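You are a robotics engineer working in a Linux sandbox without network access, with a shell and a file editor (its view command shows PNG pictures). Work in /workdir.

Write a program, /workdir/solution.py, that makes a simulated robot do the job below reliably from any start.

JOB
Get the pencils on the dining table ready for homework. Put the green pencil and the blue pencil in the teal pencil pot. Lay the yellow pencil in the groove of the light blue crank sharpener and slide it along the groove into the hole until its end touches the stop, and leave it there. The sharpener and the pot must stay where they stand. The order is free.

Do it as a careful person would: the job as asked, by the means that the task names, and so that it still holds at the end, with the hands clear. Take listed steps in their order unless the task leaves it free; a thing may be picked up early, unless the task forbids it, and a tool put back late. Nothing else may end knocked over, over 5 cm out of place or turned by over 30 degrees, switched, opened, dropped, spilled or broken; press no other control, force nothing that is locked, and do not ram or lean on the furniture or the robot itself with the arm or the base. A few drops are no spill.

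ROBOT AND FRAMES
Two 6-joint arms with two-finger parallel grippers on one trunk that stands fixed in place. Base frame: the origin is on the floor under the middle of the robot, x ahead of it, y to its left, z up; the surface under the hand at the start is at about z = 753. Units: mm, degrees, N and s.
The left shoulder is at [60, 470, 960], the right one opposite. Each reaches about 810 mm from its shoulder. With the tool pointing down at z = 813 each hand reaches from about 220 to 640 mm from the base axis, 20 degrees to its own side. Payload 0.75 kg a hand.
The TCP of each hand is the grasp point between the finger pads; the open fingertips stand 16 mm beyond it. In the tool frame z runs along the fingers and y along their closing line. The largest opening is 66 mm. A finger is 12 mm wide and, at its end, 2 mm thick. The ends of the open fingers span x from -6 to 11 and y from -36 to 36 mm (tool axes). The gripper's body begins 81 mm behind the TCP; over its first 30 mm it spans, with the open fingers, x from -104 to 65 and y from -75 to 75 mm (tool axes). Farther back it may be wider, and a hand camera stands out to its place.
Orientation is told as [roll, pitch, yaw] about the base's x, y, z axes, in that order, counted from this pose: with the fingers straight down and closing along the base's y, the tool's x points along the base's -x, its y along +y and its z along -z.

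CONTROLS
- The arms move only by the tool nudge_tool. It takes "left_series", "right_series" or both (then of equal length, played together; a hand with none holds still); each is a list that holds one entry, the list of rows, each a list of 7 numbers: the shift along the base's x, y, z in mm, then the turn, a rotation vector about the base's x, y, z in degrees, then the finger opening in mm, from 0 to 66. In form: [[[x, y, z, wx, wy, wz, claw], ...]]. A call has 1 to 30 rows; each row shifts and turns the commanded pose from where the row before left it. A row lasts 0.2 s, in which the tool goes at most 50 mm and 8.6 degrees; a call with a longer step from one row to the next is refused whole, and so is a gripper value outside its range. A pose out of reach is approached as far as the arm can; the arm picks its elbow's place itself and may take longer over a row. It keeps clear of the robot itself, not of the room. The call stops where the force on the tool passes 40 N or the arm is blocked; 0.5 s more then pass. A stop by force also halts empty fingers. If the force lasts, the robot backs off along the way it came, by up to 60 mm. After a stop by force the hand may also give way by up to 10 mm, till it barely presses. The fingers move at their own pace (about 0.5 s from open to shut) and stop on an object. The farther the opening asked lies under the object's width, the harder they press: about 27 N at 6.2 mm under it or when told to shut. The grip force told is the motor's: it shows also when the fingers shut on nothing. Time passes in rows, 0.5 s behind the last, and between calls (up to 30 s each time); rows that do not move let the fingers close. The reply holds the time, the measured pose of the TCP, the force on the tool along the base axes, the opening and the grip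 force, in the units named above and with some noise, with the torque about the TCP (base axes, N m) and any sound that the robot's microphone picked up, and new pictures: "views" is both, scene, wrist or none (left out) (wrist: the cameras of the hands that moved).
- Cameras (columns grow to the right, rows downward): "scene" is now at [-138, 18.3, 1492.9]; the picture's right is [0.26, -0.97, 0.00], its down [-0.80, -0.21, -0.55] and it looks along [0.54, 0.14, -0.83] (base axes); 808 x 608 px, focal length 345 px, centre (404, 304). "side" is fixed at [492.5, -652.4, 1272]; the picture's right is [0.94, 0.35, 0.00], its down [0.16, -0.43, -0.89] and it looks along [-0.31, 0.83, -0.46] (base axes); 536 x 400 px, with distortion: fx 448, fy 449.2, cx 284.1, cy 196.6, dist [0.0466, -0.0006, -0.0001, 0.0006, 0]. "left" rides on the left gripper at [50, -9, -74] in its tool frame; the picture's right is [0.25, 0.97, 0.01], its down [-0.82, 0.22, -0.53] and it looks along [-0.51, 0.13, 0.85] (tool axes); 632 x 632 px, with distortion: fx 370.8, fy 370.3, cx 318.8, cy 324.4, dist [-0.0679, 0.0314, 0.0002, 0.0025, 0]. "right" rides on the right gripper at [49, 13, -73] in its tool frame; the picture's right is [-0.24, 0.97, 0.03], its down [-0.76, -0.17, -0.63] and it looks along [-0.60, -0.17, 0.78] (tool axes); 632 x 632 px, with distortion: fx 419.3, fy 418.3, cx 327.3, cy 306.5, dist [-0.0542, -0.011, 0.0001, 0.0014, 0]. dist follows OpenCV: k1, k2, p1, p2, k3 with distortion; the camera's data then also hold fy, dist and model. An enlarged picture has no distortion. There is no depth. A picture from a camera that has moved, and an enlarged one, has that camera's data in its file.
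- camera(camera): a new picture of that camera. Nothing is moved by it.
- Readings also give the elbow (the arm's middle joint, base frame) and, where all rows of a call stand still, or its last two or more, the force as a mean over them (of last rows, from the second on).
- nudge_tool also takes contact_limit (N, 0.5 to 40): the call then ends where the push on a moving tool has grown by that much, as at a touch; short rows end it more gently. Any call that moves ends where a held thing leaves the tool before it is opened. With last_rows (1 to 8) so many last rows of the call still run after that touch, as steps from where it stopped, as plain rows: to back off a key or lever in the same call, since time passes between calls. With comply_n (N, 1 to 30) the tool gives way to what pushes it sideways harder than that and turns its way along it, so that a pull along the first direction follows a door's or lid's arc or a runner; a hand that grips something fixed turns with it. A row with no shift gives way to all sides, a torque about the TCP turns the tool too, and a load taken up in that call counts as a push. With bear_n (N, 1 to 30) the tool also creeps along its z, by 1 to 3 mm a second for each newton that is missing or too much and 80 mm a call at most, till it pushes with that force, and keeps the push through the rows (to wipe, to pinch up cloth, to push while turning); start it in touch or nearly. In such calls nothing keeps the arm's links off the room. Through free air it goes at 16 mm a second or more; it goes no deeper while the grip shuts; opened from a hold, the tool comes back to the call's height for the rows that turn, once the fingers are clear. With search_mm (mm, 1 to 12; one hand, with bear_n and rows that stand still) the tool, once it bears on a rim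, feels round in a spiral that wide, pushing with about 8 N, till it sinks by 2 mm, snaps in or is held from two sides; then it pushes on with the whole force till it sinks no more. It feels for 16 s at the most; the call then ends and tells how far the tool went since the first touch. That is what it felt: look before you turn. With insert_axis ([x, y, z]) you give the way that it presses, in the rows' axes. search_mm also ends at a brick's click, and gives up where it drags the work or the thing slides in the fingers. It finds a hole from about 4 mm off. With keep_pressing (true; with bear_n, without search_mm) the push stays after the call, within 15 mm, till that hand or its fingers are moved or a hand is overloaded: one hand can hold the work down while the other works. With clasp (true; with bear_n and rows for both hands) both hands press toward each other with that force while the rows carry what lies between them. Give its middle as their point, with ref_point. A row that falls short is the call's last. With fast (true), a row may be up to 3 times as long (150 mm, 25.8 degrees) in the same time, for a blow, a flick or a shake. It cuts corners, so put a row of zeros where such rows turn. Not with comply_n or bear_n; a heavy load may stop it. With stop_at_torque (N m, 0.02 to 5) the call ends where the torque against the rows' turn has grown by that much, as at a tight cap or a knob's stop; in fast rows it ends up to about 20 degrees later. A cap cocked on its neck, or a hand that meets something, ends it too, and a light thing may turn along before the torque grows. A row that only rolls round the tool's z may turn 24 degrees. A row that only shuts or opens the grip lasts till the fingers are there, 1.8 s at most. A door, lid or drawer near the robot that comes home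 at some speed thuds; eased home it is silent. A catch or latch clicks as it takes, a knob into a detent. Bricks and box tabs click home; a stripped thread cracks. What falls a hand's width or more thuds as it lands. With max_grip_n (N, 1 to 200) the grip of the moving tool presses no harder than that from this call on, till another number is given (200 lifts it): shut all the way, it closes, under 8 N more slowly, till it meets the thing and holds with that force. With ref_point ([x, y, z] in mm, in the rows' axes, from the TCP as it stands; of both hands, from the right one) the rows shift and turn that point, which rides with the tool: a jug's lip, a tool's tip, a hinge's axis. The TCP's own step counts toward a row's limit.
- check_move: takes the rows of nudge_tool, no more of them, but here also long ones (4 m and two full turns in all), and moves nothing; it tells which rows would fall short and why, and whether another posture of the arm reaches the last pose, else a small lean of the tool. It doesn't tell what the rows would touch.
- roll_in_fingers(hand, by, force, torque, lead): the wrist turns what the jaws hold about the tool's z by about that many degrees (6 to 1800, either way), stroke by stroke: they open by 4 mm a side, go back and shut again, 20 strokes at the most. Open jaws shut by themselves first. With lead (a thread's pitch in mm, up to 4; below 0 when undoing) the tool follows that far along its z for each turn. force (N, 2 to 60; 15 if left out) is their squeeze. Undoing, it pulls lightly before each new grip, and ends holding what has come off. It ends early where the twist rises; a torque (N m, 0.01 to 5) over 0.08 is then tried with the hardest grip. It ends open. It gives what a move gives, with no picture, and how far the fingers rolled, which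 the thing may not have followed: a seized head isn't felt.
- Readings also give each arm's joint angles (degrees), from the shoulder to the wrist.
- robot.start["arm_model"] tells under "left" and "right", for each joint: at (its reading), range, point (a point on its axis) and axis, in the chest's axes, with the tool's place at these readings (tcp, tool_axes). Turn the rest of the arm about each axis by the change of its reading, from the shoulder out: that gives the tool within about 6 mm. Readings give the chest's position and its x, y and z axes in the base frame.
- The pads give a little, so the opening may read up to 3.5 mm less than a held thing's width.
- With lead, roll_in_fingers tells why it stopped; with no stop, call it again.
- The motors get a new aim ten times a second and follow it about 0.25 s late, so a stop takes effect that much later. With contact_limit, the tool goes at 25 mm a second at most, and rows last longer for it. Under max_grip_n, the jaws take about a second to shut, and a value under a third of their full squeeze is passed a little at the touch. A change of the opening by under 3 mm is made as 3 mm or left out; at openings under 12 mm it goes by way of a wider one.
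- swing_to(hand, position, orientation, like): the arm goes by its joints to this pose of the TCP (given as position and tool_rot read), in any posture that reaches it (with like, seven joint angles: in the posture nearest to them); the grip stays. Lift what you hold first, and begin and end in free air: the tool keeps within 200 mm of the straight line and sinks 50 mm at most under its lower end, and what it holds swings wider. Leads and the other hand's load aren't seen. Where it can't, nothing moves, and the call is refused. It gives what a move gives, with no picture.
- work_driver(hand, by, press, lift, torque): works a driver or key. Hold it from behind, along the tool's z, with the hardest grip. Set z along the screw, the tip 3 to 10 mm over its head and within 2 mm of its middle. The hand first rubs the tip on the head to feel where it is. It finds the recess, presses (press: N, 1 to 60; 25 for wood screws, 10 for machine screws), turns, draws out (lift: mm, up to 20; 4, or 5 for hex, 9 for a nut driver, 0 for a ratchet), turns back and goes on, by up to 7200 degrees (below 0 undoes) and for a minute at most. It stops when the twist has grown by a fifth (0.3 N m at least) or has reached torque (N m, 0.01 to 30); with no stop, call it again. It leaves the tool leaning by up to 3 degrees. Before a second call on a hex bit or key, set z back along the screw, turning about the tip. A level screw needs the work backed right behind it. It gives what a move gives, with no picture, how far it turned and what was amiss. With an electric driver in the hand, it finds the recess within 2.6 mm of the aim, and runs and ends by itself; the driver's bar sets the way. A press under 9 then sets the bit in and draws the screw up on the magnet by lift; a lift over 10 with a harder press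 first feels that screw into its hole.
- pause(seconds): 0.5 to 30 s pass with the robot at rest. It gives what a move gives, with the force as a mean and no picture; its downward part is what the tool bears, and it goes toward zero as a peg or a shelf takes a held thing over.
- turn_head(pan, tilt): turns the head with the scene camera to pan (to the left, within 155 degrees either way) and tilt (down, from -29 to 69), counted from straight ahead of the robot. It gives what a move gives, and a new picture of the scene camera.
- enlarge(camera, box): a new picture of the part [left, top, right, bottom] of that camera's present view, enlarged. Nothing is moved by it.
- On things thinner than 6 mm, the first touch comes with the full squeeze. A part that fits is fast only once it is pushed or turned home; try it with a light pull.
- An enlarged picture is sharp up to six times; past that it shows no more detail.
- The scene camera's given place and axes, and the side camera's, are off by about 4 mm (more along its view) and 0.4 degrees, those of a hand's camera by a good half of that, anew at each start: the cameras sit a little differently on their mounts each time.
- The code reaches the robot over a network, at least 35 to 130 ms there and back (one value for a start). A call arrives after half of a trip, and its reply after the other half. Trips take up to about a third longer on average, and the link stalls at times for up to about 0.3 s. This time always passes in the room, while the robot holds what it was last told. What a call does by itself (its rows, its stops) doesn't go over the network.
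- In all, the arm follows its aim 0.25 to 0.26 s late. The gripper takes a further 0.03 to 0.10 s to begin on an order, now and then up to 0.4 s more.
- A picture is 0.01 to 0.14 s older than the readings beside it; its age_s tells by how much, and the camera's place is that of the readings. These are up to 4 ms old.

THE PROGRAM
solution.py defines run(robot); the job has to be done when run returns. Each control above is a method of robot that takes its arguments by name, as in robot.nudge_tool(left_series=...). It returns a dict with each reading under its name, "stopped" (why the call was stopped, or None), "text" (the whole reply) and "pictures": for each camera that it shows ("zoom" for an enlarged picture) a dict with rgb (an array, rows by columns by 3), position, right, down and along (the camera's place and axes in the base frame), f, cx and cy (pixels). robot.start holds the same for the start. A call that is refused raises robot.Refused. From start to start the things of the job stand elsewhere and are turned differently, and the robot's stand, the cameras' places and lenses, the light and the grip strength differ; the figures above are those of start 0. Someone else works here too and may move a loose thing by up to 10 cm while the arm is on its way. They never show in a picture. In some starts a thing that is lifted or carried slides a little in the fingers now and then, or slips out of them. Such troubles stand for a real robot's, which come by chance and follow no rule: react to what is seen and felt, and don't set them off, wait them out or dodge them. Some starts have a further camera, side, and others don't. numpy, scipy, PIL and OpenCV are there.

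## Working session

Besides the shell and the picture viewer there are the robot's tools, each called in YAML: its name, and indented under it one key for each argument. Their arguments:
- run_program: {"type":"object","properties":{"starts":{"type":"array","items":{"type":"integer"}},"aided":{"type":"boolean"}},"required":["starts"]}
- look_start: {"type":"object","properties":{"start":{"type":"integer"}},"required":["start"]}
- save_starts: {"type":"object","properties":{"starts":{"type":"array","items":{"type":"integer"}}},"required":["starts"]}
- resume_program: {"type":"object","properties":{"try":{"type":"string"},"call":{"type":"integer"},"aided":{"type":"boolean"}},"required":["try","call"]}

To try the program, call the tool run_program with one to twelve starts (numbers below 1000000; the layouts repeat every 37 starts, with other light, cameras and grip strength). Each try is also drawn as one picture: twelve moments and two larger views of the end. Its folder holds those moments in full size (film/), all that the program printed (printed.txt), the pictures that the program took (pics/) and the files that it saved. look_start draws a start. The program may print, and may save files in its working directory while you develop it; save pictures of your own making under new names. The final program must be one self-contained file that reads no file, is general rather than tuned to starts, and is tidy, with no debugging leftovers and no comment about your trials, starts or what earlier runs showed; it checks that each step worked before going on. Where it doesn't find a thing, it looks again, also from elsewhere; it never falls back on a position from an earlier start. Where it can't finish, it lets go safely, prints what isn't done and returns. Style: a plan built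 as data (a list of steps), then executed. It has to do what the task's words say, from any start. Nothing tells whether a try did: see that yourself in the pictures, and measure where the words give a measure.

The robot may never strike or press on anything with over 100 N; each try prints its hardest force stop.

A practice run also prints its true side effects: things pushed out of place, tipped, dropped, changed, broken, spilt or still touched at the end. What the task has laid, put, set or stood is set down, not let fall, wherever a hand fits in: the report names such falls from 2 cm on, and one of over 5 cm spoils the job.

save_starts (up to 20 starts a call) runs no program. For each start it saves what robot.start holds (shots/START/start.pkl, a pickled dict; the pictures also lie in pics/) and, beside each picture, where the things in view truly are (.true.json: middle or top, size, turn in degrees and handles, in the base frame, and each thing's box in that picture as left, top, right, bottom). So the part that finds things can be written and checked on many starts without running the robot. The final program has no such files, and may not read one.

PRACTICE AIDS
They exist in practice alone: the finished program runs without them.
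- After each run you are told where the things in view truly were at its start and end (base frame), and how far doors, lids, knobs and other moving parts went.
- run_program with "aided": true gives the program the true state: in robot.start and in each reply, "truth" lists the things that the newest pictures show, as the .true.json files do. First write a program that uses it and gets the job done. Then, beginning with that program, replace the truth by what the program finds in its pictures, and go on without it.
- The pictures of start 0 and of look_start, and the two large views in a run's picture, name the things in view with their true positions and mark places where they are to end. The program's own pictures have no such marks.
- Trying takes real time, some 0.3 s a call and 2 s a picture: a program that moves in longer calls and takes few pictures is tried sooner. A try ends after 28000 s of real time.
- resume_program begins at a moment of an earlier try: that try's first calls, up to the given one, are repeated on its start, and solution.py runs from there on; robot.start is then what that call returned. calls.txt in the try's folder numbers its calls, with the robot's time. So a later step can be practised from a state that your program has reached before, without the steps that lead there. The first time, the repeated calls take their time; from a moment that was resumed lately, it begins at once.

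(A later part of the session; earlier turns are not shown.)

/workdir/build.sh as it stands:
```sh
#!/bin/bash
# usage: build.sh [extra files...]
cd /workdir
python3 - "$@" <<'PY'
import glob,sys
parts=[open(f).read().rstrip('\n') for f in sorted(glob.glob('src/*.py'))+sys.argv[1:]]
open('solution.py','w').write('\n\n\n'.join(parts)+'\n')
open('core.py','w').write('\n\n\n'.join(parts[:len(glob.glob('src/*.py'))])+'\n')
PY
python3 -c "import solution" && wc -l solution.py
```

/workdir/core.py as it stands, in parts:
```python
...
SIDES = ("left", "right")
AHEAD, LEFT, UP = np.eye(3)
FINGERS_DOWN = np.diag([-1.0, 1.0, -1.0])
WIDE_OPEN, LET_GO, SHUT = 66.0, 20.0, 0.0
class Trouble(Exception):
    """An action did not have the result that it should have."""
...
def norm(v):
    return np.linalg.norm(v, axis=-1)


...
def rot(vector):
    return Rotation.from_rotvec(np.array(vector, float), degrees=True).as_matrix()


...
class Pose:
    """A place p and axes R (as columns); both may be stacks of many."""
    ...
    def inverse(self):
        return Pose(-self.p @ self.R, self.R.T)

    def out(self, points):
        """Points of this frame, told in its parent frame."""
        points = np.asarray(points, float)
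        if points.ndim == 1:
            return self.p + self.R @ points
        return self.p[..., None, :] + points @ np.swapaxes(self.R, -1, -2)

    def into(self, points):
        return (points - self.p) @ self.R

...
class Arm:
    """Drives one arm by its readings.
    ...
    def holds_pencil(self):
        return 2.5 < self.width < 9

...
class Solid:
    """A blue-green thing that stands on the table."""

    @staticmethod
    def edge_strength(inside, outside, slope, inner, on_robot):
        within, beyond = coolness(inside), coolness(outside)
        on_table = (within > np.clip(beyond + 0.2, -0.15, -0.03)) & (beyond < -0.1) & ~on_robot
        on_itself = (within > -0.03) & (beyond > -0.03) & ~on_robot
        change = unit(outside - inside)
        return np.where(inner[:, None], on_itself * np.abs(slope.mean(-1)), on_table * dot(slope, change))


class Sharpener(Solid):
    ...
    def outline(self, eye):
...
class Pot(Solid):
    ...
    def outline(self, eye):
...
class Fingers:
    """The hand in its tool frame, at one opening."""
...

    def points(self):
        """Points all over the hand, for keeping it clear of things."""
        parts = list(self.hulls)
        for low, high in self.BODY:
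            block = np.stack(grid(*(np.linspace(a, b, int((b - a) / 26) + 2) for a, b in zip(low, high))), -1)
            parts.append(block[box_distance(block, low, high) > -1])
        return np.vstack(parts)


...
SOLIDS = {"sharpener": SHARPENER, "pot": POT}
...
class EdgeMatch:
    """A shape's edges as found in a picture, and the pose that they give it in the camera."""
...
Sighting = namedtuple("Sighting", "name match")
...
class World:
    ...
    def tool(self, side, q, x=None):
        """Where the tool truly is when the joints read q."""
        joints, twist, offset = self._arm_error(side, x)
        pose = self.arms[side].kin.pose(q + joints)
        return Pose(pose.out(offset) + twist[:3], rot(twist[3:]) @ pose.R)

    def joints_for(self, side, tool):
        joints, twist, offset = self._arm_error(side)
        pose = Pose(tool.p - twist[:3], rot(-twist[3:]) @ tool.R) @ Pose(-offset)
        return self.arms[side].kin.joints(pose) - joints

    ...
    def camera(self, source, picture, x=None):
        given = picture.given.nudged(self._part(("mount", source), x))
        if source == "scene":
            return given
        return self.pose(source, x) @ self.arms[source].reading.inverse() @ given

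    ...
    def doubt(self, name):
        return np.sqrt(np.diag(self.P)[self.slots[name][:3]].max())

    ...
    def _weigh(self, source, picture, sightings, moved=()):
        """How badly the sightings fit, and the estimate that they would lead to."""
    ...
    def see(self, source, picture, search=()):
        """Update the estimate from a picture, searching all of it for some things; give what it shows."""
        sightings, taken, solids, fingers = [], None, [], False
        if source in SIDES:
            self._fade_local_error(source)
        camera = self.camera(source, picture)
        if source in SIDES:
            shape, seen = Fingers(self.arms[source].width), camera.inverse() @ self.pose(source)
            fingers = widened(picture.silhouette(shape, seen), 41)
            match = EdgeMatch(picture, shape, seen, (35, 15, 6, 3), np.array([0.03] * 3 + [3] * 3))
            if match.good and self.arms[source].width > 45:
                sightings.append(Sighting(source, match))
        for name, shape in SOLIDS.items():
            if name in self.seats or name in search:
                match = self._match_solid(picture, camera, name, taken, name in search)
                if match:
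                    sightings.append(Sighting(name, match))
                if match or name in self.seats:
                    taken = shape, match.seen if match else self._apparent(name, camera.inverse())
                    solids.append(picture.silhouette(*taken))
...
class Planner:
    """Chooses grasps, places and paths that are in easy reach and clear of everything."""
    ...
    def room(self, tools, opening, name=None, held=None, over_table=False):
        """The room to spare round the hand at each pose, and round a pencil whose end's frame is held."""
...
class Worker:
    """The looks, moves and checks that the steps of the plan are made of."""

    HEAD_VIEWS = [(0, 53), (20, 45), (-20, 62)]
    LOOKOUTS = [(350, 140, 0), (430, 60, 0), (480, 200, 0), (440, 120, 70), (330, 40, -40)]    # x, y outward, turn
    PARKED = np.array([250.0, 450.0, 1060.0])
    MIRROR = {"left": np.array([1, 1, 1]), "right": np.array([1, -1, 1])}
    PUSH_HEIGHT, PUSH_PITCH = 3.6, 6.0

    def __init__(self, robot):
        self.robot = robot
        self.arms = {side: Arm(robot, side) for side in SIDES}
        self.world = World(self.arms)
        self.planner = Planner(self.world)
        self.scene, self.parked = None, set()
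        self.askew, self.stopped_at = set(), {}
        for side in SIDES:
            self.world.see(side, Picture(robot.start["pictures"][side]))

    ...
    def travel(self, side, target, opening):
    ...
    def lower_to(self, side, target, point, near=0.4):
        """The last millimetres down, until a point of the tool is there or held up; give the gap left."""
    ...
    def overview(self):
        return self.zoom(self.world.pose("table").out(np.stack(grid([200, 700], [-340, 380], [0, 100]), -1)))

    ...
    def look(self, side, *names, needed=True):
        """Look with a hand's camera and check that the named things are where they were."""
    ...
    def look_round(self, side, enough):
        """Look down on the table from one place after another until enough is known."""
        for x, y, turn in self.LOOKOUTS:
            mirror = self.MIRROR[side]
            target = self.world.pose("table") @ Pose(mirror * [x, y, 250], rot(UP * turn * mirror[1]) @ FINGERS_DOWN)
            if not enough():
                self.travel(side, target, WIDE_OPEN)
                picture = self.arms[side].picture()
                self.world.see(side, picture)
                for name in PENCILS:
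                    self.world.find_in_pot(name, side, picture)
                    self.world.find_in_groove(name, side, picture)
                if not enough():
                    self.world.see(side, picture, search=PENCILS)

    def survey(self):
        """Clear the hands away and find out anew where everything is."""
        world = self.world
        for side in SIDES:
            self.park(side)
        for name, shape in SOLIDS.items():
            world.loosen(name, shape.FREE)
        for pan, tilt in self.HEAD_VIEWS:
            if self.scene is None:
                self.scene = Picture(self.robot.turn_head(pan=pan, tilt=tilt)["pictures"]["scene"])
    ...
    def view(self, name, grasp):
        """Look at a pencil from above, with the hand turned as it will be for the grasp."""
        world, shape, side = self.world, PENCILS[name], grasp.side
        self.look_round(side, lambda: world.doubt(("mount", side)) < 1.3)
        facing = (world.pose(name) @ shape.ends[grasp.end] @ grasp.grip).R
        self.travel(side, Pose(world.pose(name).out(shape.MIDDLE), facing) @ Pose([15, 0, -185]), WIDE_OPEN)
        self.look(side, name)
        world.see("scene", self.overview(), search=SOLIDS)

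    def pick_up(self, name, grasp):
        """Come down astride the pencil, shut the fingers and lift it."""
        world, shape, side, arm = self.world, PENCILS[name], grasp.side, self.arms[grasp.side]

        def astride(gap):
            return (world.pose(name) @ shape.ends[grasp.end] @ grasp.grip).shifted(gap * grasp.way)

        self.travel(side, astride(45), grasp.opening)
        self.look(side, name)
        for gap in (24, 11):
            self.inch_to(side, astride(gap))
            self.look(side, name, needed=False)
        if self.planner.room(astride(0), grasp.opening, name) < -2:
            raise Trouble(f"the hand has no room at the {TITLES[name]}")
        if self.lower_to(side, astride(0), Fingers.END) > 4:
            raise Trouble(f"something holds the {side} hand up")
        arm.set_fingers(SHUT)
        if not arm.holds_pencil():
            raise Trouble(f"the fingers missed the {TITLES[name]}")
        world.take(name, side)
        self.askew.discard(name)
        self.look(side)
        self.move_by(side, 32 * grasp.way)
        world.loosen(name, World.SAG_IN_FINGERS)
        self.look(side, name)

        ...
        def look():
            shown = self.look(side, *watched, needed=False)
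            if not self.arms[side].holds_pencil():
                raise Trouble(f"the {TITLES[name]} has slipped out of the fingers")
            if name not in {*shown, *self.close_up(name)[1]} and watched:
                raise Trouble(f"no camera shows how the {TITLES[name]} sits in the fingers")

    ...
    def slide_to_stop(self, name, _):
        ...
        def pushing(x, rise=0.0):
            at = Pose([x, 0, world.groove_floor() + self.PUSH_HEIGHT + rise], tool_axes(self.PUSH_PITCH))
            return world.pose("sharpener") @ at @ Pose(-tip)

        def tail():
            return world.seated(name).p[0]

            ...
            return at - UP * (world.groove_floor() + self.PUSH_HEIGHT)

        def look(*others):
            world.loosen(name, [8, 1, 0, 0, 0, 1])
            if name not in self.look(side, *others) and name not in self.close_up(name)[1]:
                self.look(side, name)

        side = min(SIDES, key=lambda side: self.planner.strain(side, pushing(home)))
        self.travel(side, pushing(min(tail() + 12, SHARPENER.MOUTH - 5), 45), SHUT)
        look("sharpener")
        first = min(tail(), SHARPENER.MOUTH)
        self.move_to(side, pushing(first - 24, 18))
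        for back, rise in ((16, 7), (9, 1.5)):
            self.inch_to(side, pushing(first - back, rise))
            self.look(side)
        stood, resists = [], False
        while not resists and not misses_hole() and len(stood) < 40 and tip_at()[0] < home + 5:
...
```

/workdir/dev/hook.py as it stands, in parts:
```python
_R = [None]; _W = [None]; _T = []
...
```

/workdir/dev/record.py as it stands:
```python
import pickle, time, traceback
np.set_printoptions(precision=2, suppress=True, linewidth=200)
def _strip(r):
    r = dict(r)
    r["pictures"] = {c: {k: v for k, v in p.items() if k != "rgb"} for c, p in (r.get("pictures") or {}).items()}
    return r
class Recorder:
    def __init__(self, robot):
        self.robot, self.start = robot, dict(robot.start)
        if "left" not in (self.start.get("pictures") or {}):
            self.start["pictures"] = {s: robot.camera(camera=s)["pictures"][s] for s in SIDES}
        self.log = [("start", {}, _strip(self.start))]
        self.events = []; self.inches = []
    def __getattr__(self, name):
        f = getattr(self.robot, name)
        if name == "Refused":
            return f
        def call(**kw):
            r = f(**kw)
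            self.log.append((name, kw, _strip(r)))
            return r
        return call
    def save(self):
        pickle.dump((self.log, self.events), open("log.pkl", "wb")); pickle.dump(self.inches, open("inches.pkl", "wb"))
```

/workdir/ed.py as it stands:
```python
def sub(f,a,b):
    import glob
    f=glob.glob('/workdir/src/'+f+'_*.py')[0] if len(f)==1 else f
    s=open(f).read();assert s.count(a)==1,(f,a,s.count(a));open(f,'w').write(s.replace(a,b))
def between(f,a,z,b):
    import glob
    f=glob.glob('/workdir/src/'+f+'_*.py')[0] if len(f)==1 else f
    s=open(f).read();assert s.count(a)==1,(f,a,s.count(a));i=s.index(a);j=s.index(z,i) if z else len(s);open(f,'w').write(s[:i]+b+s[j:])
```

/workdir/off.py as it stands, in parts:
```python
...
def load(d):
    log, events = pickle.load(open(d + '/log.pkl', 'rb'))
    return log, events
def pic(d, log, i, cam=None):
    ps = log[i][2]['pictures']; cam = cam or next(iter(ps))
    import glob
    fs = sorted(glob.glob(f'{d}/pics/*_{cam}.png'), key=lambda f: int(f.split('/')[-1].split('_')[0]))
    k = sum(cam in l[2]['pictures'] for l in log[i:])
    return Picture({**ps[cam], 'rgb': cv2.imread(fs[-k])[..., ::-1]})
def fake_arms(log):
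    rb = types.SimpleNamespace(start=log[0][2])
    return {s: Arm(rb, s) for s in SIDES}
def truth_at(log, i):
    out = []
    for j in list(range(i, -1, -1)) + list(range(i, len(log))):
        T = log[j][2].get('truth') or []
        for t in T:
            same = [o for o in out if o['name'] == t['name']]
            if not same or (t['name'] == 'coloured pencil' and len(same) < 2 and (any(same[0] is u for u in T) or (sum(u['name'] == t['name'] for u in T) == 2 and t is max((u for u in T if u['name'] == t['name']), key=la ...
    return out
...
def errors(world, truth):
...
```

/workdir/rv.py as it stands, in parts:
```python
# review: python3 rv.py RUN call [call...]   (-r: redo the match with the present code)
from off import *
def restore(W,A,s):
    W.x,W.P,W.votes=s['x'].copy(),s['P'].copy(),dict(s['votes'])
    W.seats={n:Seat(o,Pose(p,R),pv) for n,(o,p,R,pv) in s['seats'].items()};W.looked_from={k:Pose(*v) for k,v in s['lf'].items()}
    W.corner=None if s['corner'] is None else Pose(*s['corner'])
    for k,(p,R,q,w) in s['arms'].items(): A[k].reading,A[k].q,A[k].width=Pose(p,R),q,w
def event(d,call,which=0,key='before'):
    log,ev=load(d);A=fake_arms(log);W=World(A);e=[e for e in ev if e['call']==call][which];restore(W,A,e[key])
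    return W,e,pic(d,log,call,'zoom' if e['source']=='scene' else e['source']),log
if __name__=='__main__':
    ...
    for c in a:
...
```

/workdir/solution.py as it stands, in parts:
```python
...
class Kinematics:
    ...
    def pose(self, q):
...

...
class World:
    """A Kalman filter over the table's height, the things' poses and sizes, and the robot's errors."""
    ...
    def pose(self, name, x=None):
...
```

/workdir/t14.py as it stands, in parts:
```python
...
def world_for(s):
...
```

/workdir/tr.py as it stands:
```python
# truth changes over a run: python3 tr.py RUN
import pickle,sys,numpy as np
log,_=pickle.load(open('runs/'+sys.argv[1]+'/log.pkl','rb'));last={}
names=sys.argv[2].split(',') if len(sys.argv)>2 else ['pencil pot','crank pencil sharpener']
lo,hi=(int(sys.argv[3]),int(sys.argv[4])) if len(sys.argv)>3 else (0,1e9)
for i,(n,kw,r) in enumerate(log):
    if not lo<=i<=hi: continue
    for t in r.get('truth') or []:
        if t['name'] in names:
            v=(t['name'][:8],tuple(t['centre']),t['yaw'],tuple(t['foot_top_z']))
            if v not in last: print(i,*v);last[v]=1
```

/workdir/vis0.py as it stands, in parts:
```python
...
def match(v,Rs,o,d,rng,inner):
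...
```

```bash
cd /workdir && ./build.sh && cmp solution.py my/solution_032.py && echo restored; cat > t63.py <<'E'
from rv import *
for d in sys.argv[1:]:
    d='runs/'+d;log,ev=load(d);A=fake_arms(log);W=World(A);print(d)
    for e in ev[:14]:
        restore(W,A,e['after']);S=lambda k:W.x[W.slots[k]].round(1)
        print(e['call'],e['source'],''.join(n[0] for n in e['found']),'tab %.1f'%W.pose('table').p[2],*(['mount',S(('mount','right')),'arm',S(('arm','right'))] if e['source']=='right' else [S(('mount','scene'))]),errors(W,truth_at(log,e['call'])))
E
python3 t63.py 035_start2003 034_start2003 | tr -s ' '; python3 rv.py -600 035_start2003 0 11 14
```

```text
1791 solution.py
restored
runs/035_start2003
0 left l tab 750.0 [0. 0. 0. 0. 0. 0.] 
0 right r tab 750.0 mount [ 3.3 2. -8.1 -0. 0. 0. ] arm [ 0. 0. 0. 0. 0. 0. 0. -0. 0. 0. 0. 0. 0. 0. -0.] 
4 scene sp tab 748.2 [ 0.1 -0.1 -0.3 -0. -0.1 0.1] s(5.4 -11.1 -5.8 |-0.2) p(6.5 -11.7 -5.8)
5 scene p tab 749.7 [ 0.1 0. -0.1 0.1 -0.2 0.1] s(6.1 -10.8 -4.3 |-0.2) p(6.8 -11.2 -4.3)
6 scene s tab 748.9 [ 0.1 -0.1 -0.1 -0.1 -0.2 0.2] s(4.5 -10.0 -5.1 |-0.2) p(5.1 -10.3 -5.1)
4 scene spgby tab 749.4 [ 0.1 -0.1 0. -0.1 -0.2 0.2] s(3.9 -10.1 -4.6 |-0.2) p(4.6 -10.3 -4.6) g(5.1 -10.4 -5.2 |-0.3) b(5.1 -9.3 -5.2 |0.5) y(5.0 -9.4 -5.2 |0.0)
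7 scene pgb tab 749.4 [ 0.1 -0.1 -0. -0. -0.2 0.2] s(4.2 -10.1 -4.6 |-0.2) p(4.8 -10.3 -4.6) g(5.4 -10.5 -5.2 |-0.3) b(5.4 -9.4 -5.2 |0.3) y(5.2 -9.4 -5.2 |0.0)
8 scene gb tab 749.1 [ 0.1 -0.1 -0.1 -0. -0.2 0.2] s(4.4 -10.1 -4.9 |-0.2) p(5.0 -10.4 -4.9) g(5.5 -10.6 -5.4 |-0.3) b(5.5 -9.4 -5.4 |0.3) y(5.4 -9.4 -5.4 |0.0)
9 scene sy tab 749.3 [ 0.1 -0. -0.1 -0. -0.2 0.2] s(4.8 -10.3 -4.7 |-0.2) p(5.6 -10.6 -4.7) g(6.0 -10.8 -5.3 |-0.3) b(6.0 -9.7 -5.3 |0.3) y(5.7 -9.7 -5.3 |-0.0)
11 right spgby tab 753.5 mount [ 3.3 2. -8. -0. 0. 0. ] arm [-0.3 0.4 0.3 -0.9 -0.1 2.1 1. -2.3 -3.1 -0. -0. -0. 0. -0.1 0.2] s(2.6 -8.3 -0.5 |-0.1) p(3.5 -8.1 -0.5) g(4.4 -8.4 -1.0 |-0.1) b(4.4 -7.4 -1.0 |0.4) y(3.7 -7.9 -1.0 |0.1)
12 scene sgby tab 753.4 [-0.6 -0.5 -2.3 -0. -0.3 0.1] s(2.2 -8.0 -0.6 |-0.1) p(3.2 -7.7 -0.6) g(4.1 -8.1 -1.1 |-0.1) b(4.2 -7.1 -1.1 |0.4) y(3.4 -7.6 -1.1 |0.1)
14 right gby tab 756.3 mount [ 3.4 2. -8. -0. -0. 0. ] arm [-0.1 0.5 -0.1 -0.4 0. 2.3 0.9 -3.6 -2.3 -0.2 -0.2 0. 0.3 -0.1 0.2] s(-1.0 -8.0 2.3 |-0.1) p(-0.1 -6.7 2.3) g(1.3 -6.8 1.8 |-0.1) b(2.0 -5.2 1.8 |0.4) y(0.8 -7.6 1.8 |0.1)
16 right gby tab 756.3 mount [ 3.4 2. -8. -0. -0. -0. ] arm [-0.1 0.4 0. -0.2 0.1 2.2 1.5 -3.8 -2.3 -0.2 -0.2 0.1 0.4 -0.1 0.3] s(-1.4 -8.1 2.3 |-0.1) p(-0.6 -6.9 2.3) g(0.8 -6.9 1.7 |-0.1) b(1.5 -5.3 1.7 |0.4) y(0.4 -7.7 1.8 |0.0)
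18 right by tab 756.4 mount [ 3.4 2. -8. -0. -0. -0. ] arm [-0.1 0.4 0. -0.2 0.1 2.2 1.6 -3.8 -2.2 -0.2 -0.2 0.1 0.4 -0.1 0.3] s(-1.5 -8.1 2.4 |-0.1) p(-0.7 -6.8 2.4) g(0.7 -6.9 1.8 |-0.1) b(1.4 -5.3 1.8 |0.4) y(0.3 -7.7 1.8 |0.0)
runs/034_start2003
0 left l tab 750.0 [0. 0. 0. 0. 0. 0.] 
0 right r tab 750.0 mount [ 3.3 2. -8.1 -0. 0. 0. ] arm [ 0. 0. 0. 0. 0. 0. 0. -0. 0. 0. 0. 0. 0. 0. -0.] 
4 scene sp tab 748.4 [ 0.1 -0. -0.2 -0. -0.1 0.1] s(5.6 -11.3 -5.6 |-0.2) p(6.8 -12.0 -5.6)
5 scene p tab 749.7 [ 0.1 0. -0.1 0.1 -0.1 0.1] s(6.1 -11.0 -4.3 |-0.2) p(7.1 -11.5 -4.3)
6 scene s tab 748.8 [ 0.1 -0.1 -0.1 -0. -0.2 0.2] s(4.8 -10.0 -5.2 |-0.2) p(5.5 -10.3 -5.2)
4 scene spgby tab 749.1 [ 0.1 -0.1 -0.1 -0.1 -0.2 0.2] s(4.4 -10.1 -4.9 |-0.2) p(5.1 -10.4 -4.9) g(5.5 -10.7 -5.5 |-0.2) b(5.4 -9.7 -5.5 |0.5) y(5.2 -9.6 -5.5 |0.0)
7 scene pgb tab 749.3 [ 0.1 -0. -0.1 -0. -0.2 0.2] s(4.7 -10.2 -4.7 |-0.2) p(5.3 -10.4 -4.7) g(5.7 -10.7 -5.3 |-0.3) b(5.7 -9.6 -5.3 |0.3) y(5.5 -9.7 -5.3 |0.0)
8 scene gb tab 749.0 [ 0.1 -0. -0.1 -0. -0.2 0.2] s(4.9 -10.2 -5.0 |-0.2) p(5.5 -10.5 -5.0) g(5.9 -10.7 -5.5 |-0.3) b(5.8 -9.6 -5.5 |0.3) y(5.6 -9.7 -5.5 |0.0)
9 scene sy tab 749.2 [ 0.1 -0. -0.1 -0. -0.2 0.2] s(4.9 -10.2 -4.8 |-0.2) p(5.7 -10.6 -4.8) g(6.1 -10.8 -5.4 |-0.3) b(6.1 -9.7 -5.4 |0.3) y(5.8 -9.7 -5.4 |-0.0)
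11 right spgby tab 753.5 mount [ 3.3 2. -8. -0. 0. 0. ] arm [-0.3 0.4 0.3 -0.9 -0.1 2.1 1. -2.2 -3. -0. -0. -0. 0. -0.1 0.2] s(2.7 -8.2 -0.5 |-0.1) p(3.5 -8.1 -0.5) g(4.4 -8.4 -1.1 |-0.2) b(4.4 -7.4 -1.0 |0.4) y(3.7 -7.9 -1.0 |0.1)
12 scene sgby tab 753.2 [-0.6 -0.5 -2.4 -0. -0.3 0.1] s(2.5 -7.9 -0.8 |-0.1) p(3.4 -7.8 -0.8) g(4.3 -8.1 -1.4 |-0.1) b(4.3 -7.1 -1.4 |0.4) y(3.5 -7.6 -1.4 |0.1)
14 right gby tab 755.9 mount [ 3.4 2. -8. -0. -0. -0. ] arm [-0.1 0.5 -0. -0.3 0.1 2.3 1.5 -3.8 -2.2 -0.1 -0.2 0.1 0.3 -0.1 0.2] s(-1.0 -8.0 1.9 |-0.1) p(-0.2 -6.9 1.9) g(1.1 -6.9 1.4 |-0.2) b(1.7 -5.4 1.4 |0.4) y(0.7 -7.7 1.4 |0.0)
16 right gby tab 756.0 mount [ 3.4 2. -8. -0. -0. -0. ] arm [-0.1 0.6 -0.1 -0.2 0.1 2.3 1.5 -4. -1.9 -0.1 -0.2 0.1 0.4 -0.1 0.2] s(-1.2 -8.0 2.0 |-0.1) p(-0.5 -6.7 2.0) g(0.8 -6.7 1.4 |-0.2) b(1.6 -5.2 1.4 |0.4) y(0.4 -7.6 1.4 |0.0)
18 right by tab 756.1 mount [ 3.4 2. -8. -0. -0. -0. ] arm [-0.1 0.5 -0. -0.2 0.1 2.3 1.5 -4. -1.9 -0.1 -0.2 0.1 0.4 -0.1 0.2] s(-1.4 -8.0 2.1 |-0.1) p(-0.7 -6.7 2.1) g(0.6 -6.7 1.6 |-0.2) b(1.4 -5.2 1.6 |0.4) y(0.3 -7.7 1.6 |0.0)
0 right ['right'] ['right'] 
11 right ['sharpener', 'pot', 'green', 'blue', 'yellow'] ['sharpener', 'pot', 'green', 'blue', 'yellow'] s(2.6 -8.3 -0.5 |-0.1) p(3.5 -8.1 -0.5) g(4.4 -8.4 -1.0 |-0.1) b(4.4 -7.4 -1.0 |0.4) y(3.7 -7.9 -1.0 |0.1)
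14 right ['green', 'blue', 'yellow'] ['green', 'blue', 'yellow'] s(-1.0 -8.0 2.3 |-0.1) p(-0.1 -6.7 2.3) g(1.3 -6.8 1.8 |-0.1) b(2.0 -5.2 1.8 |0.4) y(0.8 -7.6 1.8 |0.1)
```

View /workdir/my/m.png

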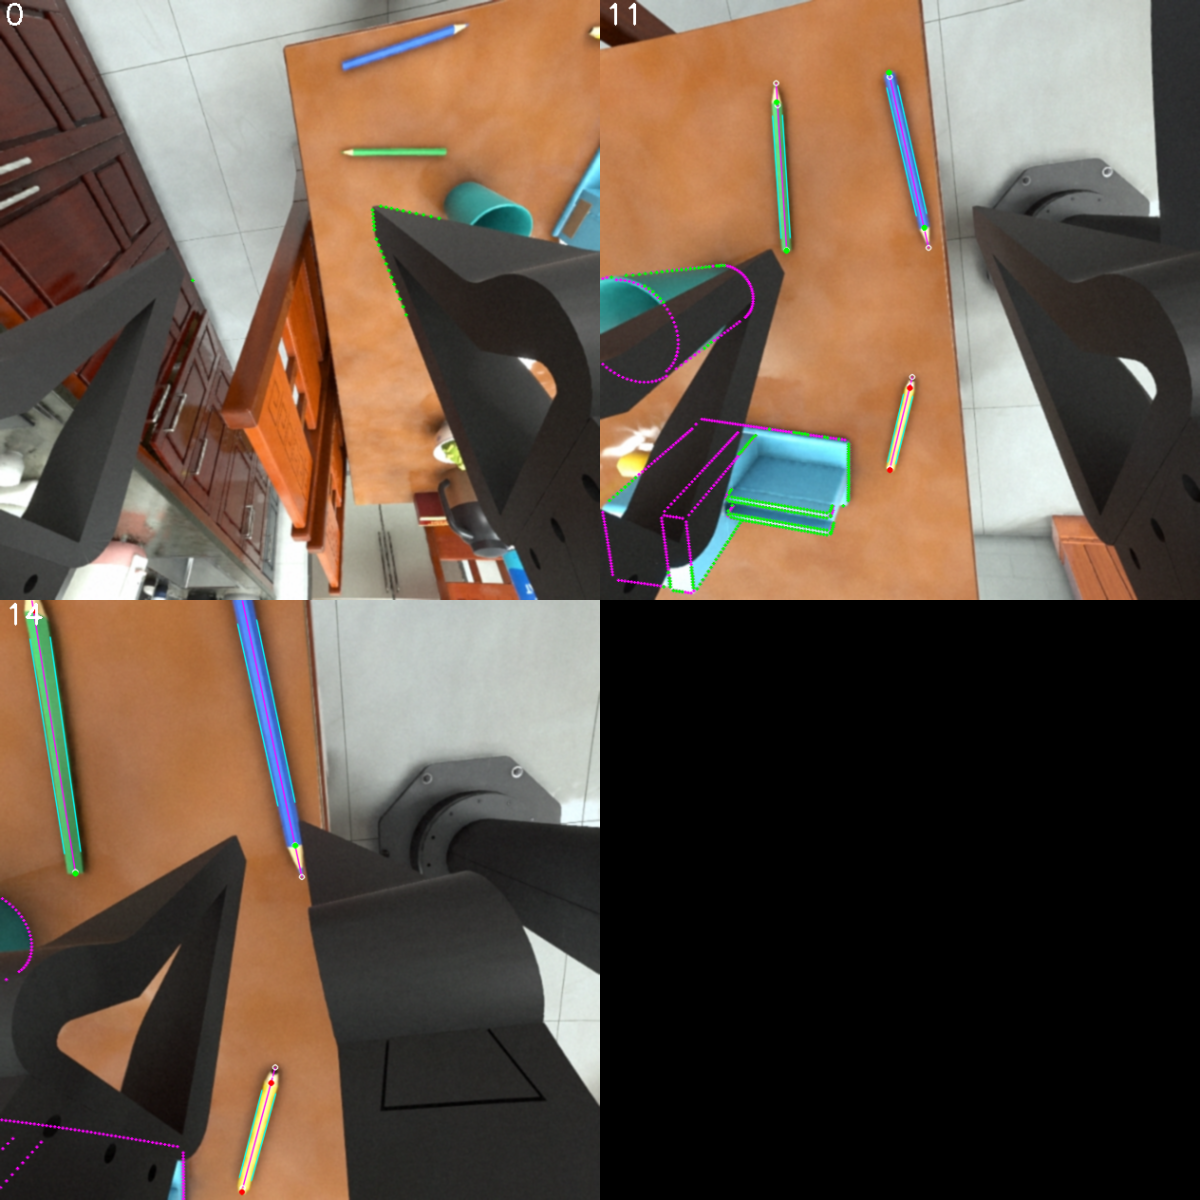

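```bash
cd /workdir && cat > t64.py <<'E'
from rv import *
import warnings;warnings.simplefilter('ignore')
rows=[]
for d in sys.argv[2:]:
    d=d[:-8];log,ev=load(d);A=fake_arms(log)
    for side in SIDES:
        R=[]
        for e in ev:
            if e['source']!=side or e['before']['arms'][side][3]<45: continue
            for k,(p,Rm,q,w) in e['before']['arms'].items(): A[k].reading,A[k].q,A[k].width=Pose(p,Rm),q,w
            W=World(A)
            try: p=pic(d,log,e['call'],side)
            except Exception: continue
            m=EdgeMatch(p,Fingers(A[side].width),W.camera(side,p).inverse()@W.pose(side),(35,15,6,3),np.array([0.03]*3+[3]*3))
            if not m.good: rows.append((d,side,e['call'],-1,-1,0,0,0,0));continue
            cost,(W.x,W.P,_)=W._weigh(side,p,[Sighting(side,m)]);n=(m.points[:,1]>0).sum()
            R.append((e['call'],min(n,len(m.points)-n),len(m.points),cost,W.doubt(('mount',side)),W.x[W.slots['mount',side]][:3]))
        if R:
            ref=max(R,key=lambda r:r[2])
            rows+=[(d,side,*r[:5],norm(r[5]-ref[5]),ref[2]) for r in R]
pickle.dump(rows,open(sys.argv[1],'wb'))
E
(timeout 550 python3 t64.py my/f1.pkl runs/01[789]*/log.pkl runs/020*/log.pkl & timeout 550 python3 t64.py my/f2.pkl runs/02[15]*/log.pkl runs/03*/log.pkl; wait); python3 - <<'E'
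import pickle,numpy as np
R=sum((pickle.load(open(f'/workdir/my/f{i}.pkl','rb')) for i in (1,2)),[])
print(len(R),'unmatched',sum(r[3]<0 for r in R))
for lo,hi in ((0,1),(1,4),(4,8),(8,12),(12,15),(15,18),(18,22),(22,26),(26,31)):
    e=np.array([(r[7],r[6]) for r in R if lo<=r[3]<hi and r[7]>0])
    if len(e): print(lo,hi,len(e),'err median %.2f max %.2f'%(np.median(e[:,0]),e[:,0].max()),'doubt %.2f'%np.median(e[:,1]))
for r in R:
    if r[7]>1.5: print(r[0][5:],*r[1:5],np.round(r[5:],1))
E
```

```text
1037 unmatched 1
1 4 9 err median 4.12 max 11.73 doubt 0.46
4 8 51 err median 0.50 max 21.54 doubt 0.39
8 12 81 err median 0.47 max 2.27 doubt 0.37
12 15 94 err median 0.44 max 2.77 doubt 0.35
15 18 96 err median 0.32 max 0.77 doubt 0.39
18 22 76 err median 0.44 max 0.85 doubt 0.34
22 26 48 err median 0.38 max 0.61 doubt 0.36
26 31 447 err median 0.44 max 0.89 doubt 0.35
018_start1 left 110 6 35 [ 9.7  0.4  4.7 59. ]
019_start15 left 11 6 30 [60.   0.4 21.5 60. ]
019_start15 left 122 10 40 [ 1.3  1.3  2.3 60. ]
019_start16 left 121 3 33 [19.5  0.4  4.1 58. ]
019_start40 left 74 6 34 [ 7.5  0.4  6.7 58. ]
020_start47 left 11 4 34 [ 6.7  0.4  3.2 60. ]
021_start51 left 158 10 33 [13.1  1.2  1.6 60. ]
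025_start54 left 45 7 37 [14.3  0.4  8.2 58. ]
025_start74 right 25 6 36 [11.8  0.4  6.1 57. ]
025_start75 left 96 6 30 [15.6  0.4  8.1 60. ]
025_start79 right 11 2 25 [42.7  1.2 11.7 56. ]
030_start49 right 46 3 27 [10.3  0.4 10.3 54. ]
030_start69 left 129 13 41 [ 7.2  0.4  2.8 60. ]
034_start2003 right 0 1 29 [16.2  0.8  6.7 60. ]
035_start1001 right 162 5 35 [ 8.7  0.4  7.1 60. ]
035_start2003 right 0 1 29 [16.2  0.8  6.9 60. ]
```

```bash
cd /workdir && python3 - <<'E'
import pickle,numpy as np
R=sum((pickle.load(open(f'my/f{i}.pkl','rb')) for i in (1,2)),[])
for s in ('left','right'):
    a=[r[3] for r in R if r[2]==0 and r[1]==s];print(s,len(a),'start pictures under 16:',sum(v<16 for v in a))
keys={(r[0],r[1]) for r in R}
print([(k,[r[3] for r in R if r[:2]==k]) for k in keys if max(r[3] for r in R if r[:2]==k)<20])
from ed import *
sub('e','''            if match.good and self.arms[source].width > 45:
''','''            if match.good and self.arms[source].width > 45 and Fingers.on_both(match.points):
''')
sub('c','''    def points(self):
        """Points all over''','''    @staticmethod
    def on_both(points):
        """Whether the edge points cover both fingers; one alone does not tell how far off it is."""
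        return min((points[:, 1] > 0).sum(), (points[:, 1] < 0).sum()) > 15

    def points(self):
        """Points all over''')
sub('g','''    def survey(self):
''','''    def calibrate(self, side):
        """Make sure that a hand's camera has had a clear view of its own fingers."""
        self.look_round(side, lambda: self.world.doubt(("mount", side)) < 1.3)

    def survey(self):
''')
sub('g','''        self.look_round(side, lambda: world.doubt(("mount", side)) < 1.3)
''','''        self.calibrate(side)
''')
sub('g','''        self.travel(side, pushing(min(tail() + 12''','''        self.calibrate(side)
        self.travel(side, pushing(min(tail() + 12''')
sub('g','self.askew, self.stopped_at = set(), {}','self.askew, self.has_missed, self.stopped_at = set(), set(), {}')
sub('g','''"""Come down astride the pencil, shut the fingers and lift it."""''','''"""Come down astride the pencil, shut the fingers and lift it.  A hand that has missed goes lower."""''')
sub('g','''        if self.lower_to(side, astride(0), Fingers.END) > 4:
''','''        lower = 3.0 * (side in self.has_missed)
        if self.lower_to(side, astride(-lower), Fingers.END) > 4 + lower:
''')
sub('g','''        if not arm.holds_pencil():
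            raise Trouble(f"the fingers missed''','''        if not arm.holds_pencil():
            self.has_missed.add(side)
            raise Trouble(f"the fingers missed''')
E
cat > dev/missed.py <<'E'
_wi = Worker.__init__
def _winit(self, robot):
    _wi(self, robot); self.has_missed = set(SIDES)
Worker.__init__ = _winit
_sf = Arm.set_fingers
def _set(self, opening):
    f0 = _R[0].log[-1][2][self.side + "_force"][2]; _sf(self, opening)
    if opening == SHUT: print("   Fz", f0, _R[0].log[-1][2][self.side + "_force"][2], "width", self.width)
Arm.set_fingers = _set
E
./build.sh dev/record.py dev/hook.py dev/missed.py
```

```text
left 64 start pictures under 16: 0
right 64 start pictures under 16: 52
[(('runs/025_start78', 'right'), [np.int64(8), np.int64(16)]), (('runs/017_start11', 'right'), [np.int64(10)]), (('runs/017_start8', 'right'), [np.int64(12), np.int64(6), np.int64(17)])]
1903 solution.py
```

run_program:
  starts: [2003,58,1001]
  aided: true

```text
start 2003: the program ran to its end; ended at 264 s after 171 calls; force stops 0; side effects: none; picture: runs/036_start2003/film.png
truly, at the start (base frame, mm): coloured pencil middle [442.0, -235.0, 758.0], turned -104.0 degrees; pencil pot middle [533.0, -146.0, 802.0], turned -90.0 degrees; coloured pencil middle [339.0, -213.0, 758.0], turned 90.0 degrees; pencil middle [400.0, 10.0, 758.0], turned -115.0 degrees; sharpener bore top [525.0, 42.0, 804.0], turned -106.0 degrees; crank pencil sharpener middle [546.0, 36.0, 804.0], turned -106.0 degrees; sharpener crank middle [648.0, 7.0, 795.0], turned to -0.0 degrees (shut 0.0, open 360.0)
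truly, at the end (base frame, mm): coloured pencil middle [537.0, -162.0, 820.0], turned -29.0 degrees; pencil pot middle [533.0, -146.0, 802.0], turned -90.0 degrees; coloured pencil middle [537.0, -137.0, 818.0], turned 83.0 degrees; pencil middle [524.0, 41.0, 808.0], turned -16.0 degrees; sharpener bore top [527.0, 42.0, 804.0], turned -106.0 degrees
truly, parts that move: sharpener crank turns from 0 (shut) to 360 (open) degrees: -0 at the start, -0 to -0 on the way, 0 at the end
put the blue pencil in the pot
   Fz 10.2 12.9 width 6.5
put the green pencil in the pot
   Fz 13.1 12.3 width 6.5
lay the yellow pencil in the groove
   Fz 9.6 8.1 width 6.5
slide the yellow pencil to the stop
All done.

start 58: the program ran to its end; ended at 292 s after 178 calls; force stops 0; side effects: none; picture: runs/036_start58/film.png
truly, at the start (base frame, mm): coloured pencil middle [375.0, -139.0, 753.0], turned 69.0 degrees; pencil pot middle [476.0, -6.0, 797.0], turned -174.0 degrees; coloured pencil middle [361.0, 45.0, 753.0], turned -38.0 degrees; pencil middle [328.0, 157.0, 753.0], turned -50.0 degrees; sharpener bore top [446.0, 183.0, 799.0], turned -79.0 degrees; crank pencil sharpener middle [468.0, 187.0, 799.0], turned -79.0 degrees; sharpener crank middle [571.0, 207.0, 789.0], turned to -0.0 degrees (shut 0.0, open 360.0)
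truly, at the end (base frame, mm): coloured pencil middle [492.0, -1.0, 815.0], turned 167.0 degrees; pencil pot middle [476.0, -6.0, 797.0], turned -174.0 degrees; coloured pencil middle [476.0, -24.0, 815.0], turned 111.0 degrees; pencil middle [445.0, 183.0, 803.0], turned 11.0 degrees; sharpener bore top [447.0, 183.0, 799.0], turned -79.0 degrees; crank pencil sharpener middle [468.0, 187.0, 799.0], turned -79.0 degrees
truly, parts that move: sharpener crank turns from 0 (shut) to 360 (open) degrees: -0 at the start, -0 to -0 on the way, -0 at the end
put the blue pencil in the pot
   Fz 12.8 9.4 width 6.3
put the green pencil in the pot
   Fz 12.7 13.8 width 6.3
lay the yellow pencil in the groove
  the left camera does not show the yellow pencil
lay the yellow pencil in the groove
   Fz 13.3 9.1 width 6.3
slide the yellow pencil to the stop
All done.

start 1001: the program ran to its end; ended at 251 s after 166 calls; force stops 0; side effects: none; picture: runs/036_start1001/film.png
truly, at the start (base frame, mm): coloured pencil middle [388.0, -180.0, 754.0], turned -174.0 degrees; pencil pot middle [433.0, -20.0, 798.0], turned 35.0 degrees; coloured pencil middle [289.0, -10.0, 754.0], turned 82.0 degrees; pencil middle [302.0, 125.0, 754.0], turned -8.0 degrees; sharpener bore top [439.0, 143.0, 800.0], turned -73.0 degrees; crank pencil sharpener middle [459.0, 150.0, 800.0], turned -73.0 degrees; sharpener crank middle [560.0, 181.0, 790.0], turned to -0.0 degrees (shut 0.0, open 360.0)
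truly, at the end (base frame, mm): coloured pencil middle [445.0, -10.0, 815.0], turned -5.0 degrees; pencil pot middle [434.0, -20.0, 798.0], turned 35.0 degrees; coloured pencil middle [451.0, -19.0, 816.0], turned -32.0 degrees; pencil middle [439.0, 142.0, 804.0], turned 17.0 degrees; sharpener bore top [440.0, 144.0, 800.0], turned -73.0 degrees
truly, parts that move: sharpener crank turns from 0 (shut) to 360 (open) degrees: -0 at the start, -0 to -0 on the way, 0 at the end
put the blue pencil in the pot
   Fz 11.4 8.9 width 6.1
put the green pencil in the pot
   Fz 15.8 13.0 width 6.1
lay the yellow pencil in the groove
   Fz 15.6 14.8 width 6.1
slide the yellow pencil to the stop
All done.
```

```bash
cd /workdir && for s in 2003 58 1001; do grep -E "see right.*w 6[56]|pick_up" runs/036_start$s/trace.txt | cut -c1-50 | tr -s ' ' | tr '\n' ';'; echo; done; cat t47.py; python3 - <<'E'
from ed import *
sub('g','''        self.calibrate(side)
        facing =''','''        facing =''')
sub('g','''        self.look(side, name)
        world.see("scene", self.overview(), search=SOLIDS)
''','''        self.look(side, name)
        self.calibrate(side)
        world.see("scene", self.overview(), search=SOLIDS)
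''')
sub('g','''            if not enough():
                self.travel(side, target, WIDE_OPEN)''','''            if not enough() and self.planner.room(target, WIDE_OPEN) > 20:
                self.travel(side, target, WIDE_OPEN)''')
E
./build.sh; grep -B8 TROUBLE runs/036_start58/trace.txt | cut -c1-100; python3 tr.py 036_start58 pencil | head -4
```

```text
0 see right tipz 329.0 w 65.9;11 see right rpgby tipz 224.4 w 65.9;13 see right spgby tipz 160.7 w 65.9;14 pick_up blue right point [23. -0. 0. 24.] o20 ;47 see right rg tipz 170.4 w 65.9;48 pick_up green right point [23. -0. 0. 12.] o20;83 pick_up yellow left tail [12. 10. 0. 15.] o14 ;
0 see right tipz 327.8 w 66.0;13 pick_up blue left tail [22. -0. 0. 12.] o20 c1;47 see right pg tipz 235.2 w 66.0;47 see right pg tipz 235.2 w 66.0;49 see right spg tipz 230.8 w 66.0;49 see right spg tipz 230.4 w 66.0;51 see right p tipz 233.1 w 66.0;51 see right p tipz 233.0 w 66.0;53 see right g tipz 234.5 w 66.0;53 see right pg tipz 234.9 w 66.0;55 see right rspgy tipz 233.4 w 66.0;57 see right rg tipz 172.8 w 66.0;58 pick_up green right tail [12. -0. 0. -0.] o20 ;93 pick_up yellow left tail [ 12. -0. -10. 5.] ;107 pick_up yellow left tail [12. 10. 0. 15.] o20;
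0 see right tipz 263.0 w 66.0;12 pick_up blue left point [23. -0. 0. 12.] o20 c;48 see right spg tipz 233.6 w 66.0;48 see right spg tipz 233.6 w 66.0;50 see right rspg tipz 232.8 w 66.0;53 see right rpg tipz 169.5 w 66.0;54 pick_up green right point [23. -0. 0. 12.] o20;89 pick_up yellow left tail [12. -0. 0. -5.] o20 ;
import os;os.environ['OMP_NUM_THREADS']=os.environ['OPENBLAS_NUM_THREADS']='1'
from t14 import *
from multiprocessing import Pool
def one(s):
    W=world_for(s);P=Planner(W);o=[]
    for n in PENCILS:
        if n not in W.seats: o.append(n[0]+' unseen');continue
        try: goal,g=P.next_move(n,'sharpener' if n=='yellow' else 'pot');o.append(n[0]+' '+goal.on[0]+' '+desc(g))
        except Trouble: o.append(n[0]+' NONE')
    return '%d '%s+' | '.join(o)
if __name__=='__main__': print('\n'.join(Pool(2).map(one,range(37),1)))
1803 solution.py
89  see scene spY 
90  see scene sy 
90  -> {'green': 'pot', 'blue': 'pot', 'yellow': 'table'}
92  see left sy tipz 161.9 w 65.7
93  see scene spy 
93 pick_up yellow left tail [ 12.  -0. -10.   5.] o20 c6.1
95  see left  tipz 47.2 w 20.1 y [12.1 -0.7 45.9]
96  see left  tipz 47.2 w 20.1 y [12.1 -0.7 45.9]
96 TROUBLE the left camera does not show the yellow pencil
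0 pencil (328.0, 157.0, 753.0) -50.0 (749.0, 756.0)
94 pencil (360.0, 108.0, 753.0) -49.0 (749.0, 756.0)
95 pencil (371.0, 90.0, 753.0) -49.0 (749.0, 756.0)
116 pencil (381.0, 96.0, 753.0) -39.0 (749.0, 756.0)
```

```bash
cd /workdir && python3 - <<'E'
from ed import *
sub('g','''        for x, y, turn in self.LOOKOUTS:
            mirror = self.MIRROR[side]
            target = self.world.pose("table") @ Pose(mirror * [x, y, 250], rot(UP * turn * mirror[1]) @ FINGERS_DOWN)
''','''        mirror = self.MIRROR[side]
        places = [Pose(mirror * [x, y, 0], rot(UP * turn * mirror[1])) for x, y, turn in self.LOOKOUTS]
        for place in [self.world.corner @ Pose(self.MID_TABLE), *places]:
            target = self.world.pose("table") @ place @ Pose(UP * 250, FINGERS_DOWN)
''')
sub('g','''    PARKED =''','''    MID_TABLE = (40, 340, 0)                    # from the near right corner
    PARKED =''')
E
./build.sh; cat > t65.py <<'E'
from t14 import *
for s in range(37):
    W=world_for(s);P=Planner(W);o=[]
    for side in SIDES:
        m=Worker.MIRROR[side];pl=[W.corner@Pose(Worker.MID_TABLE)]+[Pose(m*[x,y,0],rot(UP*t*m[1])) for x,y,t in Worker.LOOKOUTS]
        T=[W.pose('table')@p@Pose(UP*250,FINGERS_DOWN) for p in pl]
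        q=W.joints_for(side,T[0]);t=W.tool(side,q);k=W.arms[side].kin
        eye=t.out([50,-11*m[1],-74]);pts=Fingers(66).outline(None).points;r=t.out(pts)-eye
        g=W.corner.into(eye+r*((W.pose('table').p[2]-eye[2])/r[:,2:]));on=(g[:,0]>0)&(g[:,1]>0)&(g[:,1]<730)
        o.append('%s short %3.0f lim %2.0f on %d/%d room %s'%(side[0],norm(t.p-T[0].p),np.minimum(q-k.limits[:,0],k.limits[:,1]-q).min(),on[:30].sum(),on[30:].sum(),[int(P.room(x,66.)) for x in T if P.room(x,66.)<60]))
    print(s,W.corner.p[:2].round(),*o)
E
python3 t65.py
```

```text
1805 solution.py
0 [ 253. -204.] l short   0 lim 44 on 30/30 room [] r short 109 lim 24 on 26/30 room [54, -35, 28]
1 [ 297. -277.] l short   0 lim 37 on 30/30 room [] r short  54 lim 25 on 29/30 room [24]
2 [ 269. -260.] l short   0 lim 40 on 30/30 room [] r short  62 lim 24 on 29/30 room [7, 50]
3 [ 236. -211.] l short   0 lim 44 on 30/30 room [] r short  97 lim 24 on 26/30 room [55, -32, 28]
4 [ 244. -286.] l short   0 lim 39 on 30/30 room [] r short  26 lim 25 on 30/30 room [29]
5 [ 356. -374.] l short  66 lim 24 on 30/30 room [] r short  10 lim 24 on 30/30 room []
6 [ 288. -225.] l short   0 lim 43 on 30/30 room [] r short  98 lim 25 on 26/30 room [-18, 33]
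7 [ 316. -223.] l short   0 lim 41 on 30/30 room [] r short 112 lim 25 on 26/30 room [2, 37]
8 [ 265. -290.] l short   0 lim 37 on 30/30 room [] r short  31 lim 25 on 30/30 room [32]
9 [ 306. -199.] l short   0 lim 42 on 30/30 room [] r short 135 lim 24 on 22/30 room [-7, 28]
10 [ 329. -247.] l short   0 lim 36 on 30/30 room [] r short 102 lim 24 on 26/30 room [15, 58]
11 [ 268. -189.] l short   0 lim 45 on 30/30 room [] r short 127 lim 24 on 22/30 room [43, -32, 28]
12 [ 261. -303.] l short   0 lim 35 on 30/30 room [] r short  19 lim 24 on 30/30 room [42]
13 [ 283. -201.] l short   0 lim 45 on 30/30 room [] r short 119 lim 25 on 24/30 room [56, -22, 28]
14 [ 286. -275.] l short   0 lim 37 on 30/30 room [] r short  54 lim 25 on 29/30 room [22]
15 [ 254. -168.] l short   0 lim 45 on 30/30 room [] r short 144 lim 24 on 19/30 room [31, 46, -41, 28]
16 [ 274. -307.] l short   0 lim 35 on 30/30 room [] r short  18 lim 25 on 30/30 room [45]
17 [ 224. -214.] l short   0 lim 46 on 30/30 room [] r short  87 lim 25 on 27/30 room [45, -29, 28]
18 [ 221. -149.] l short   0 lim 50 on 30/30 room [] r short 145 lim 25 on 19/30 room [28, 31, -65, 2]
19 [ 289. -269.] l short   0 lim 36 on 30/30 room [] r short  65 lim 23 on 28/30 room [16]
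20 [ 348. -210.] l short   0 lim 38 on 30/30 room [] r short 143 lim 24 on 21/30 room [28, 50]
21 [ 278. -223.] l short   0 lim 42 on 30/30 room [] r short  99 lim 24 on 26/30 room [-24, 31]
22 [ 278. -276.] l short   0 lim 36 on 30/30 room [] r short  54 lim 23 on 29/30 room [23]
23 [ 192. -259.] l short   0 lim 44 on 30/30 room [] r short  35 lim 24 on 30/30 room [57, 6, 47]
24 [ 217. -240.] l short   0 lim 44 on 30/30 room [] r short  60 lim 25 on 28/30 room [52, -11, 35]
25 [ 277. -218.] l short   0 lim 43 on 30/30 room [] r short 102 lim 24 on 26/30 room [-25, 29]
26 [ 283. -203.] l short   0 lim 45 on 30/30 room [] r short 116 lim 25 on 24/30 room [58, -22, 28]
27 [ 260. -255.] l short   0 lim 42 on 30/30 room [] r short  59 lim 25 on 29/30 room [2, 45]
28 [ 272. -267.] l short   0 lim 39 on 30/30 room [] r short  56 lim 24 on 29/30 room [14, 57]
29 [ 229. -207.] l short   0 lim 46 on 30/30 room [] r short  94 lim 25 on 27/30 room [48, -32, 28]
30 [ 305. -145.] l short   0 lim 44 on 30/30 room [] r short 186 lim 23 on 12/30 room [50, 50, -8, 28]
31 [ 303. -236.] l short   0 lim 39 on 30/30 room [] r short  99 lim 24 on 27/30 room [-10, 43]
32 [ 214. -285.] l short   0 lim 41 on 30/30 room [] r short  16 lim 25 on 30/30 room [29]
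33 [334. -99.] l short   0 lim 44 on 30/30 room [] r short 239 lim 23 on 0/30 room [36, 20, 20]
34 [ 283. -224.] l short   0 lim 43 on 30/30 room [] r short  97 lim 25 on 27/30 room [-22, 33]
35 [ 209. -188.] l short   0 lim 48 on 30/30 room [] r short 105 lim 25 on 26/30 room [25, -45, 28]
36 [ 275. -248.] l short   0 lim 41 on 30/30 room [] r short  73 lim 25 on 28/30 room [-4, 44]
```

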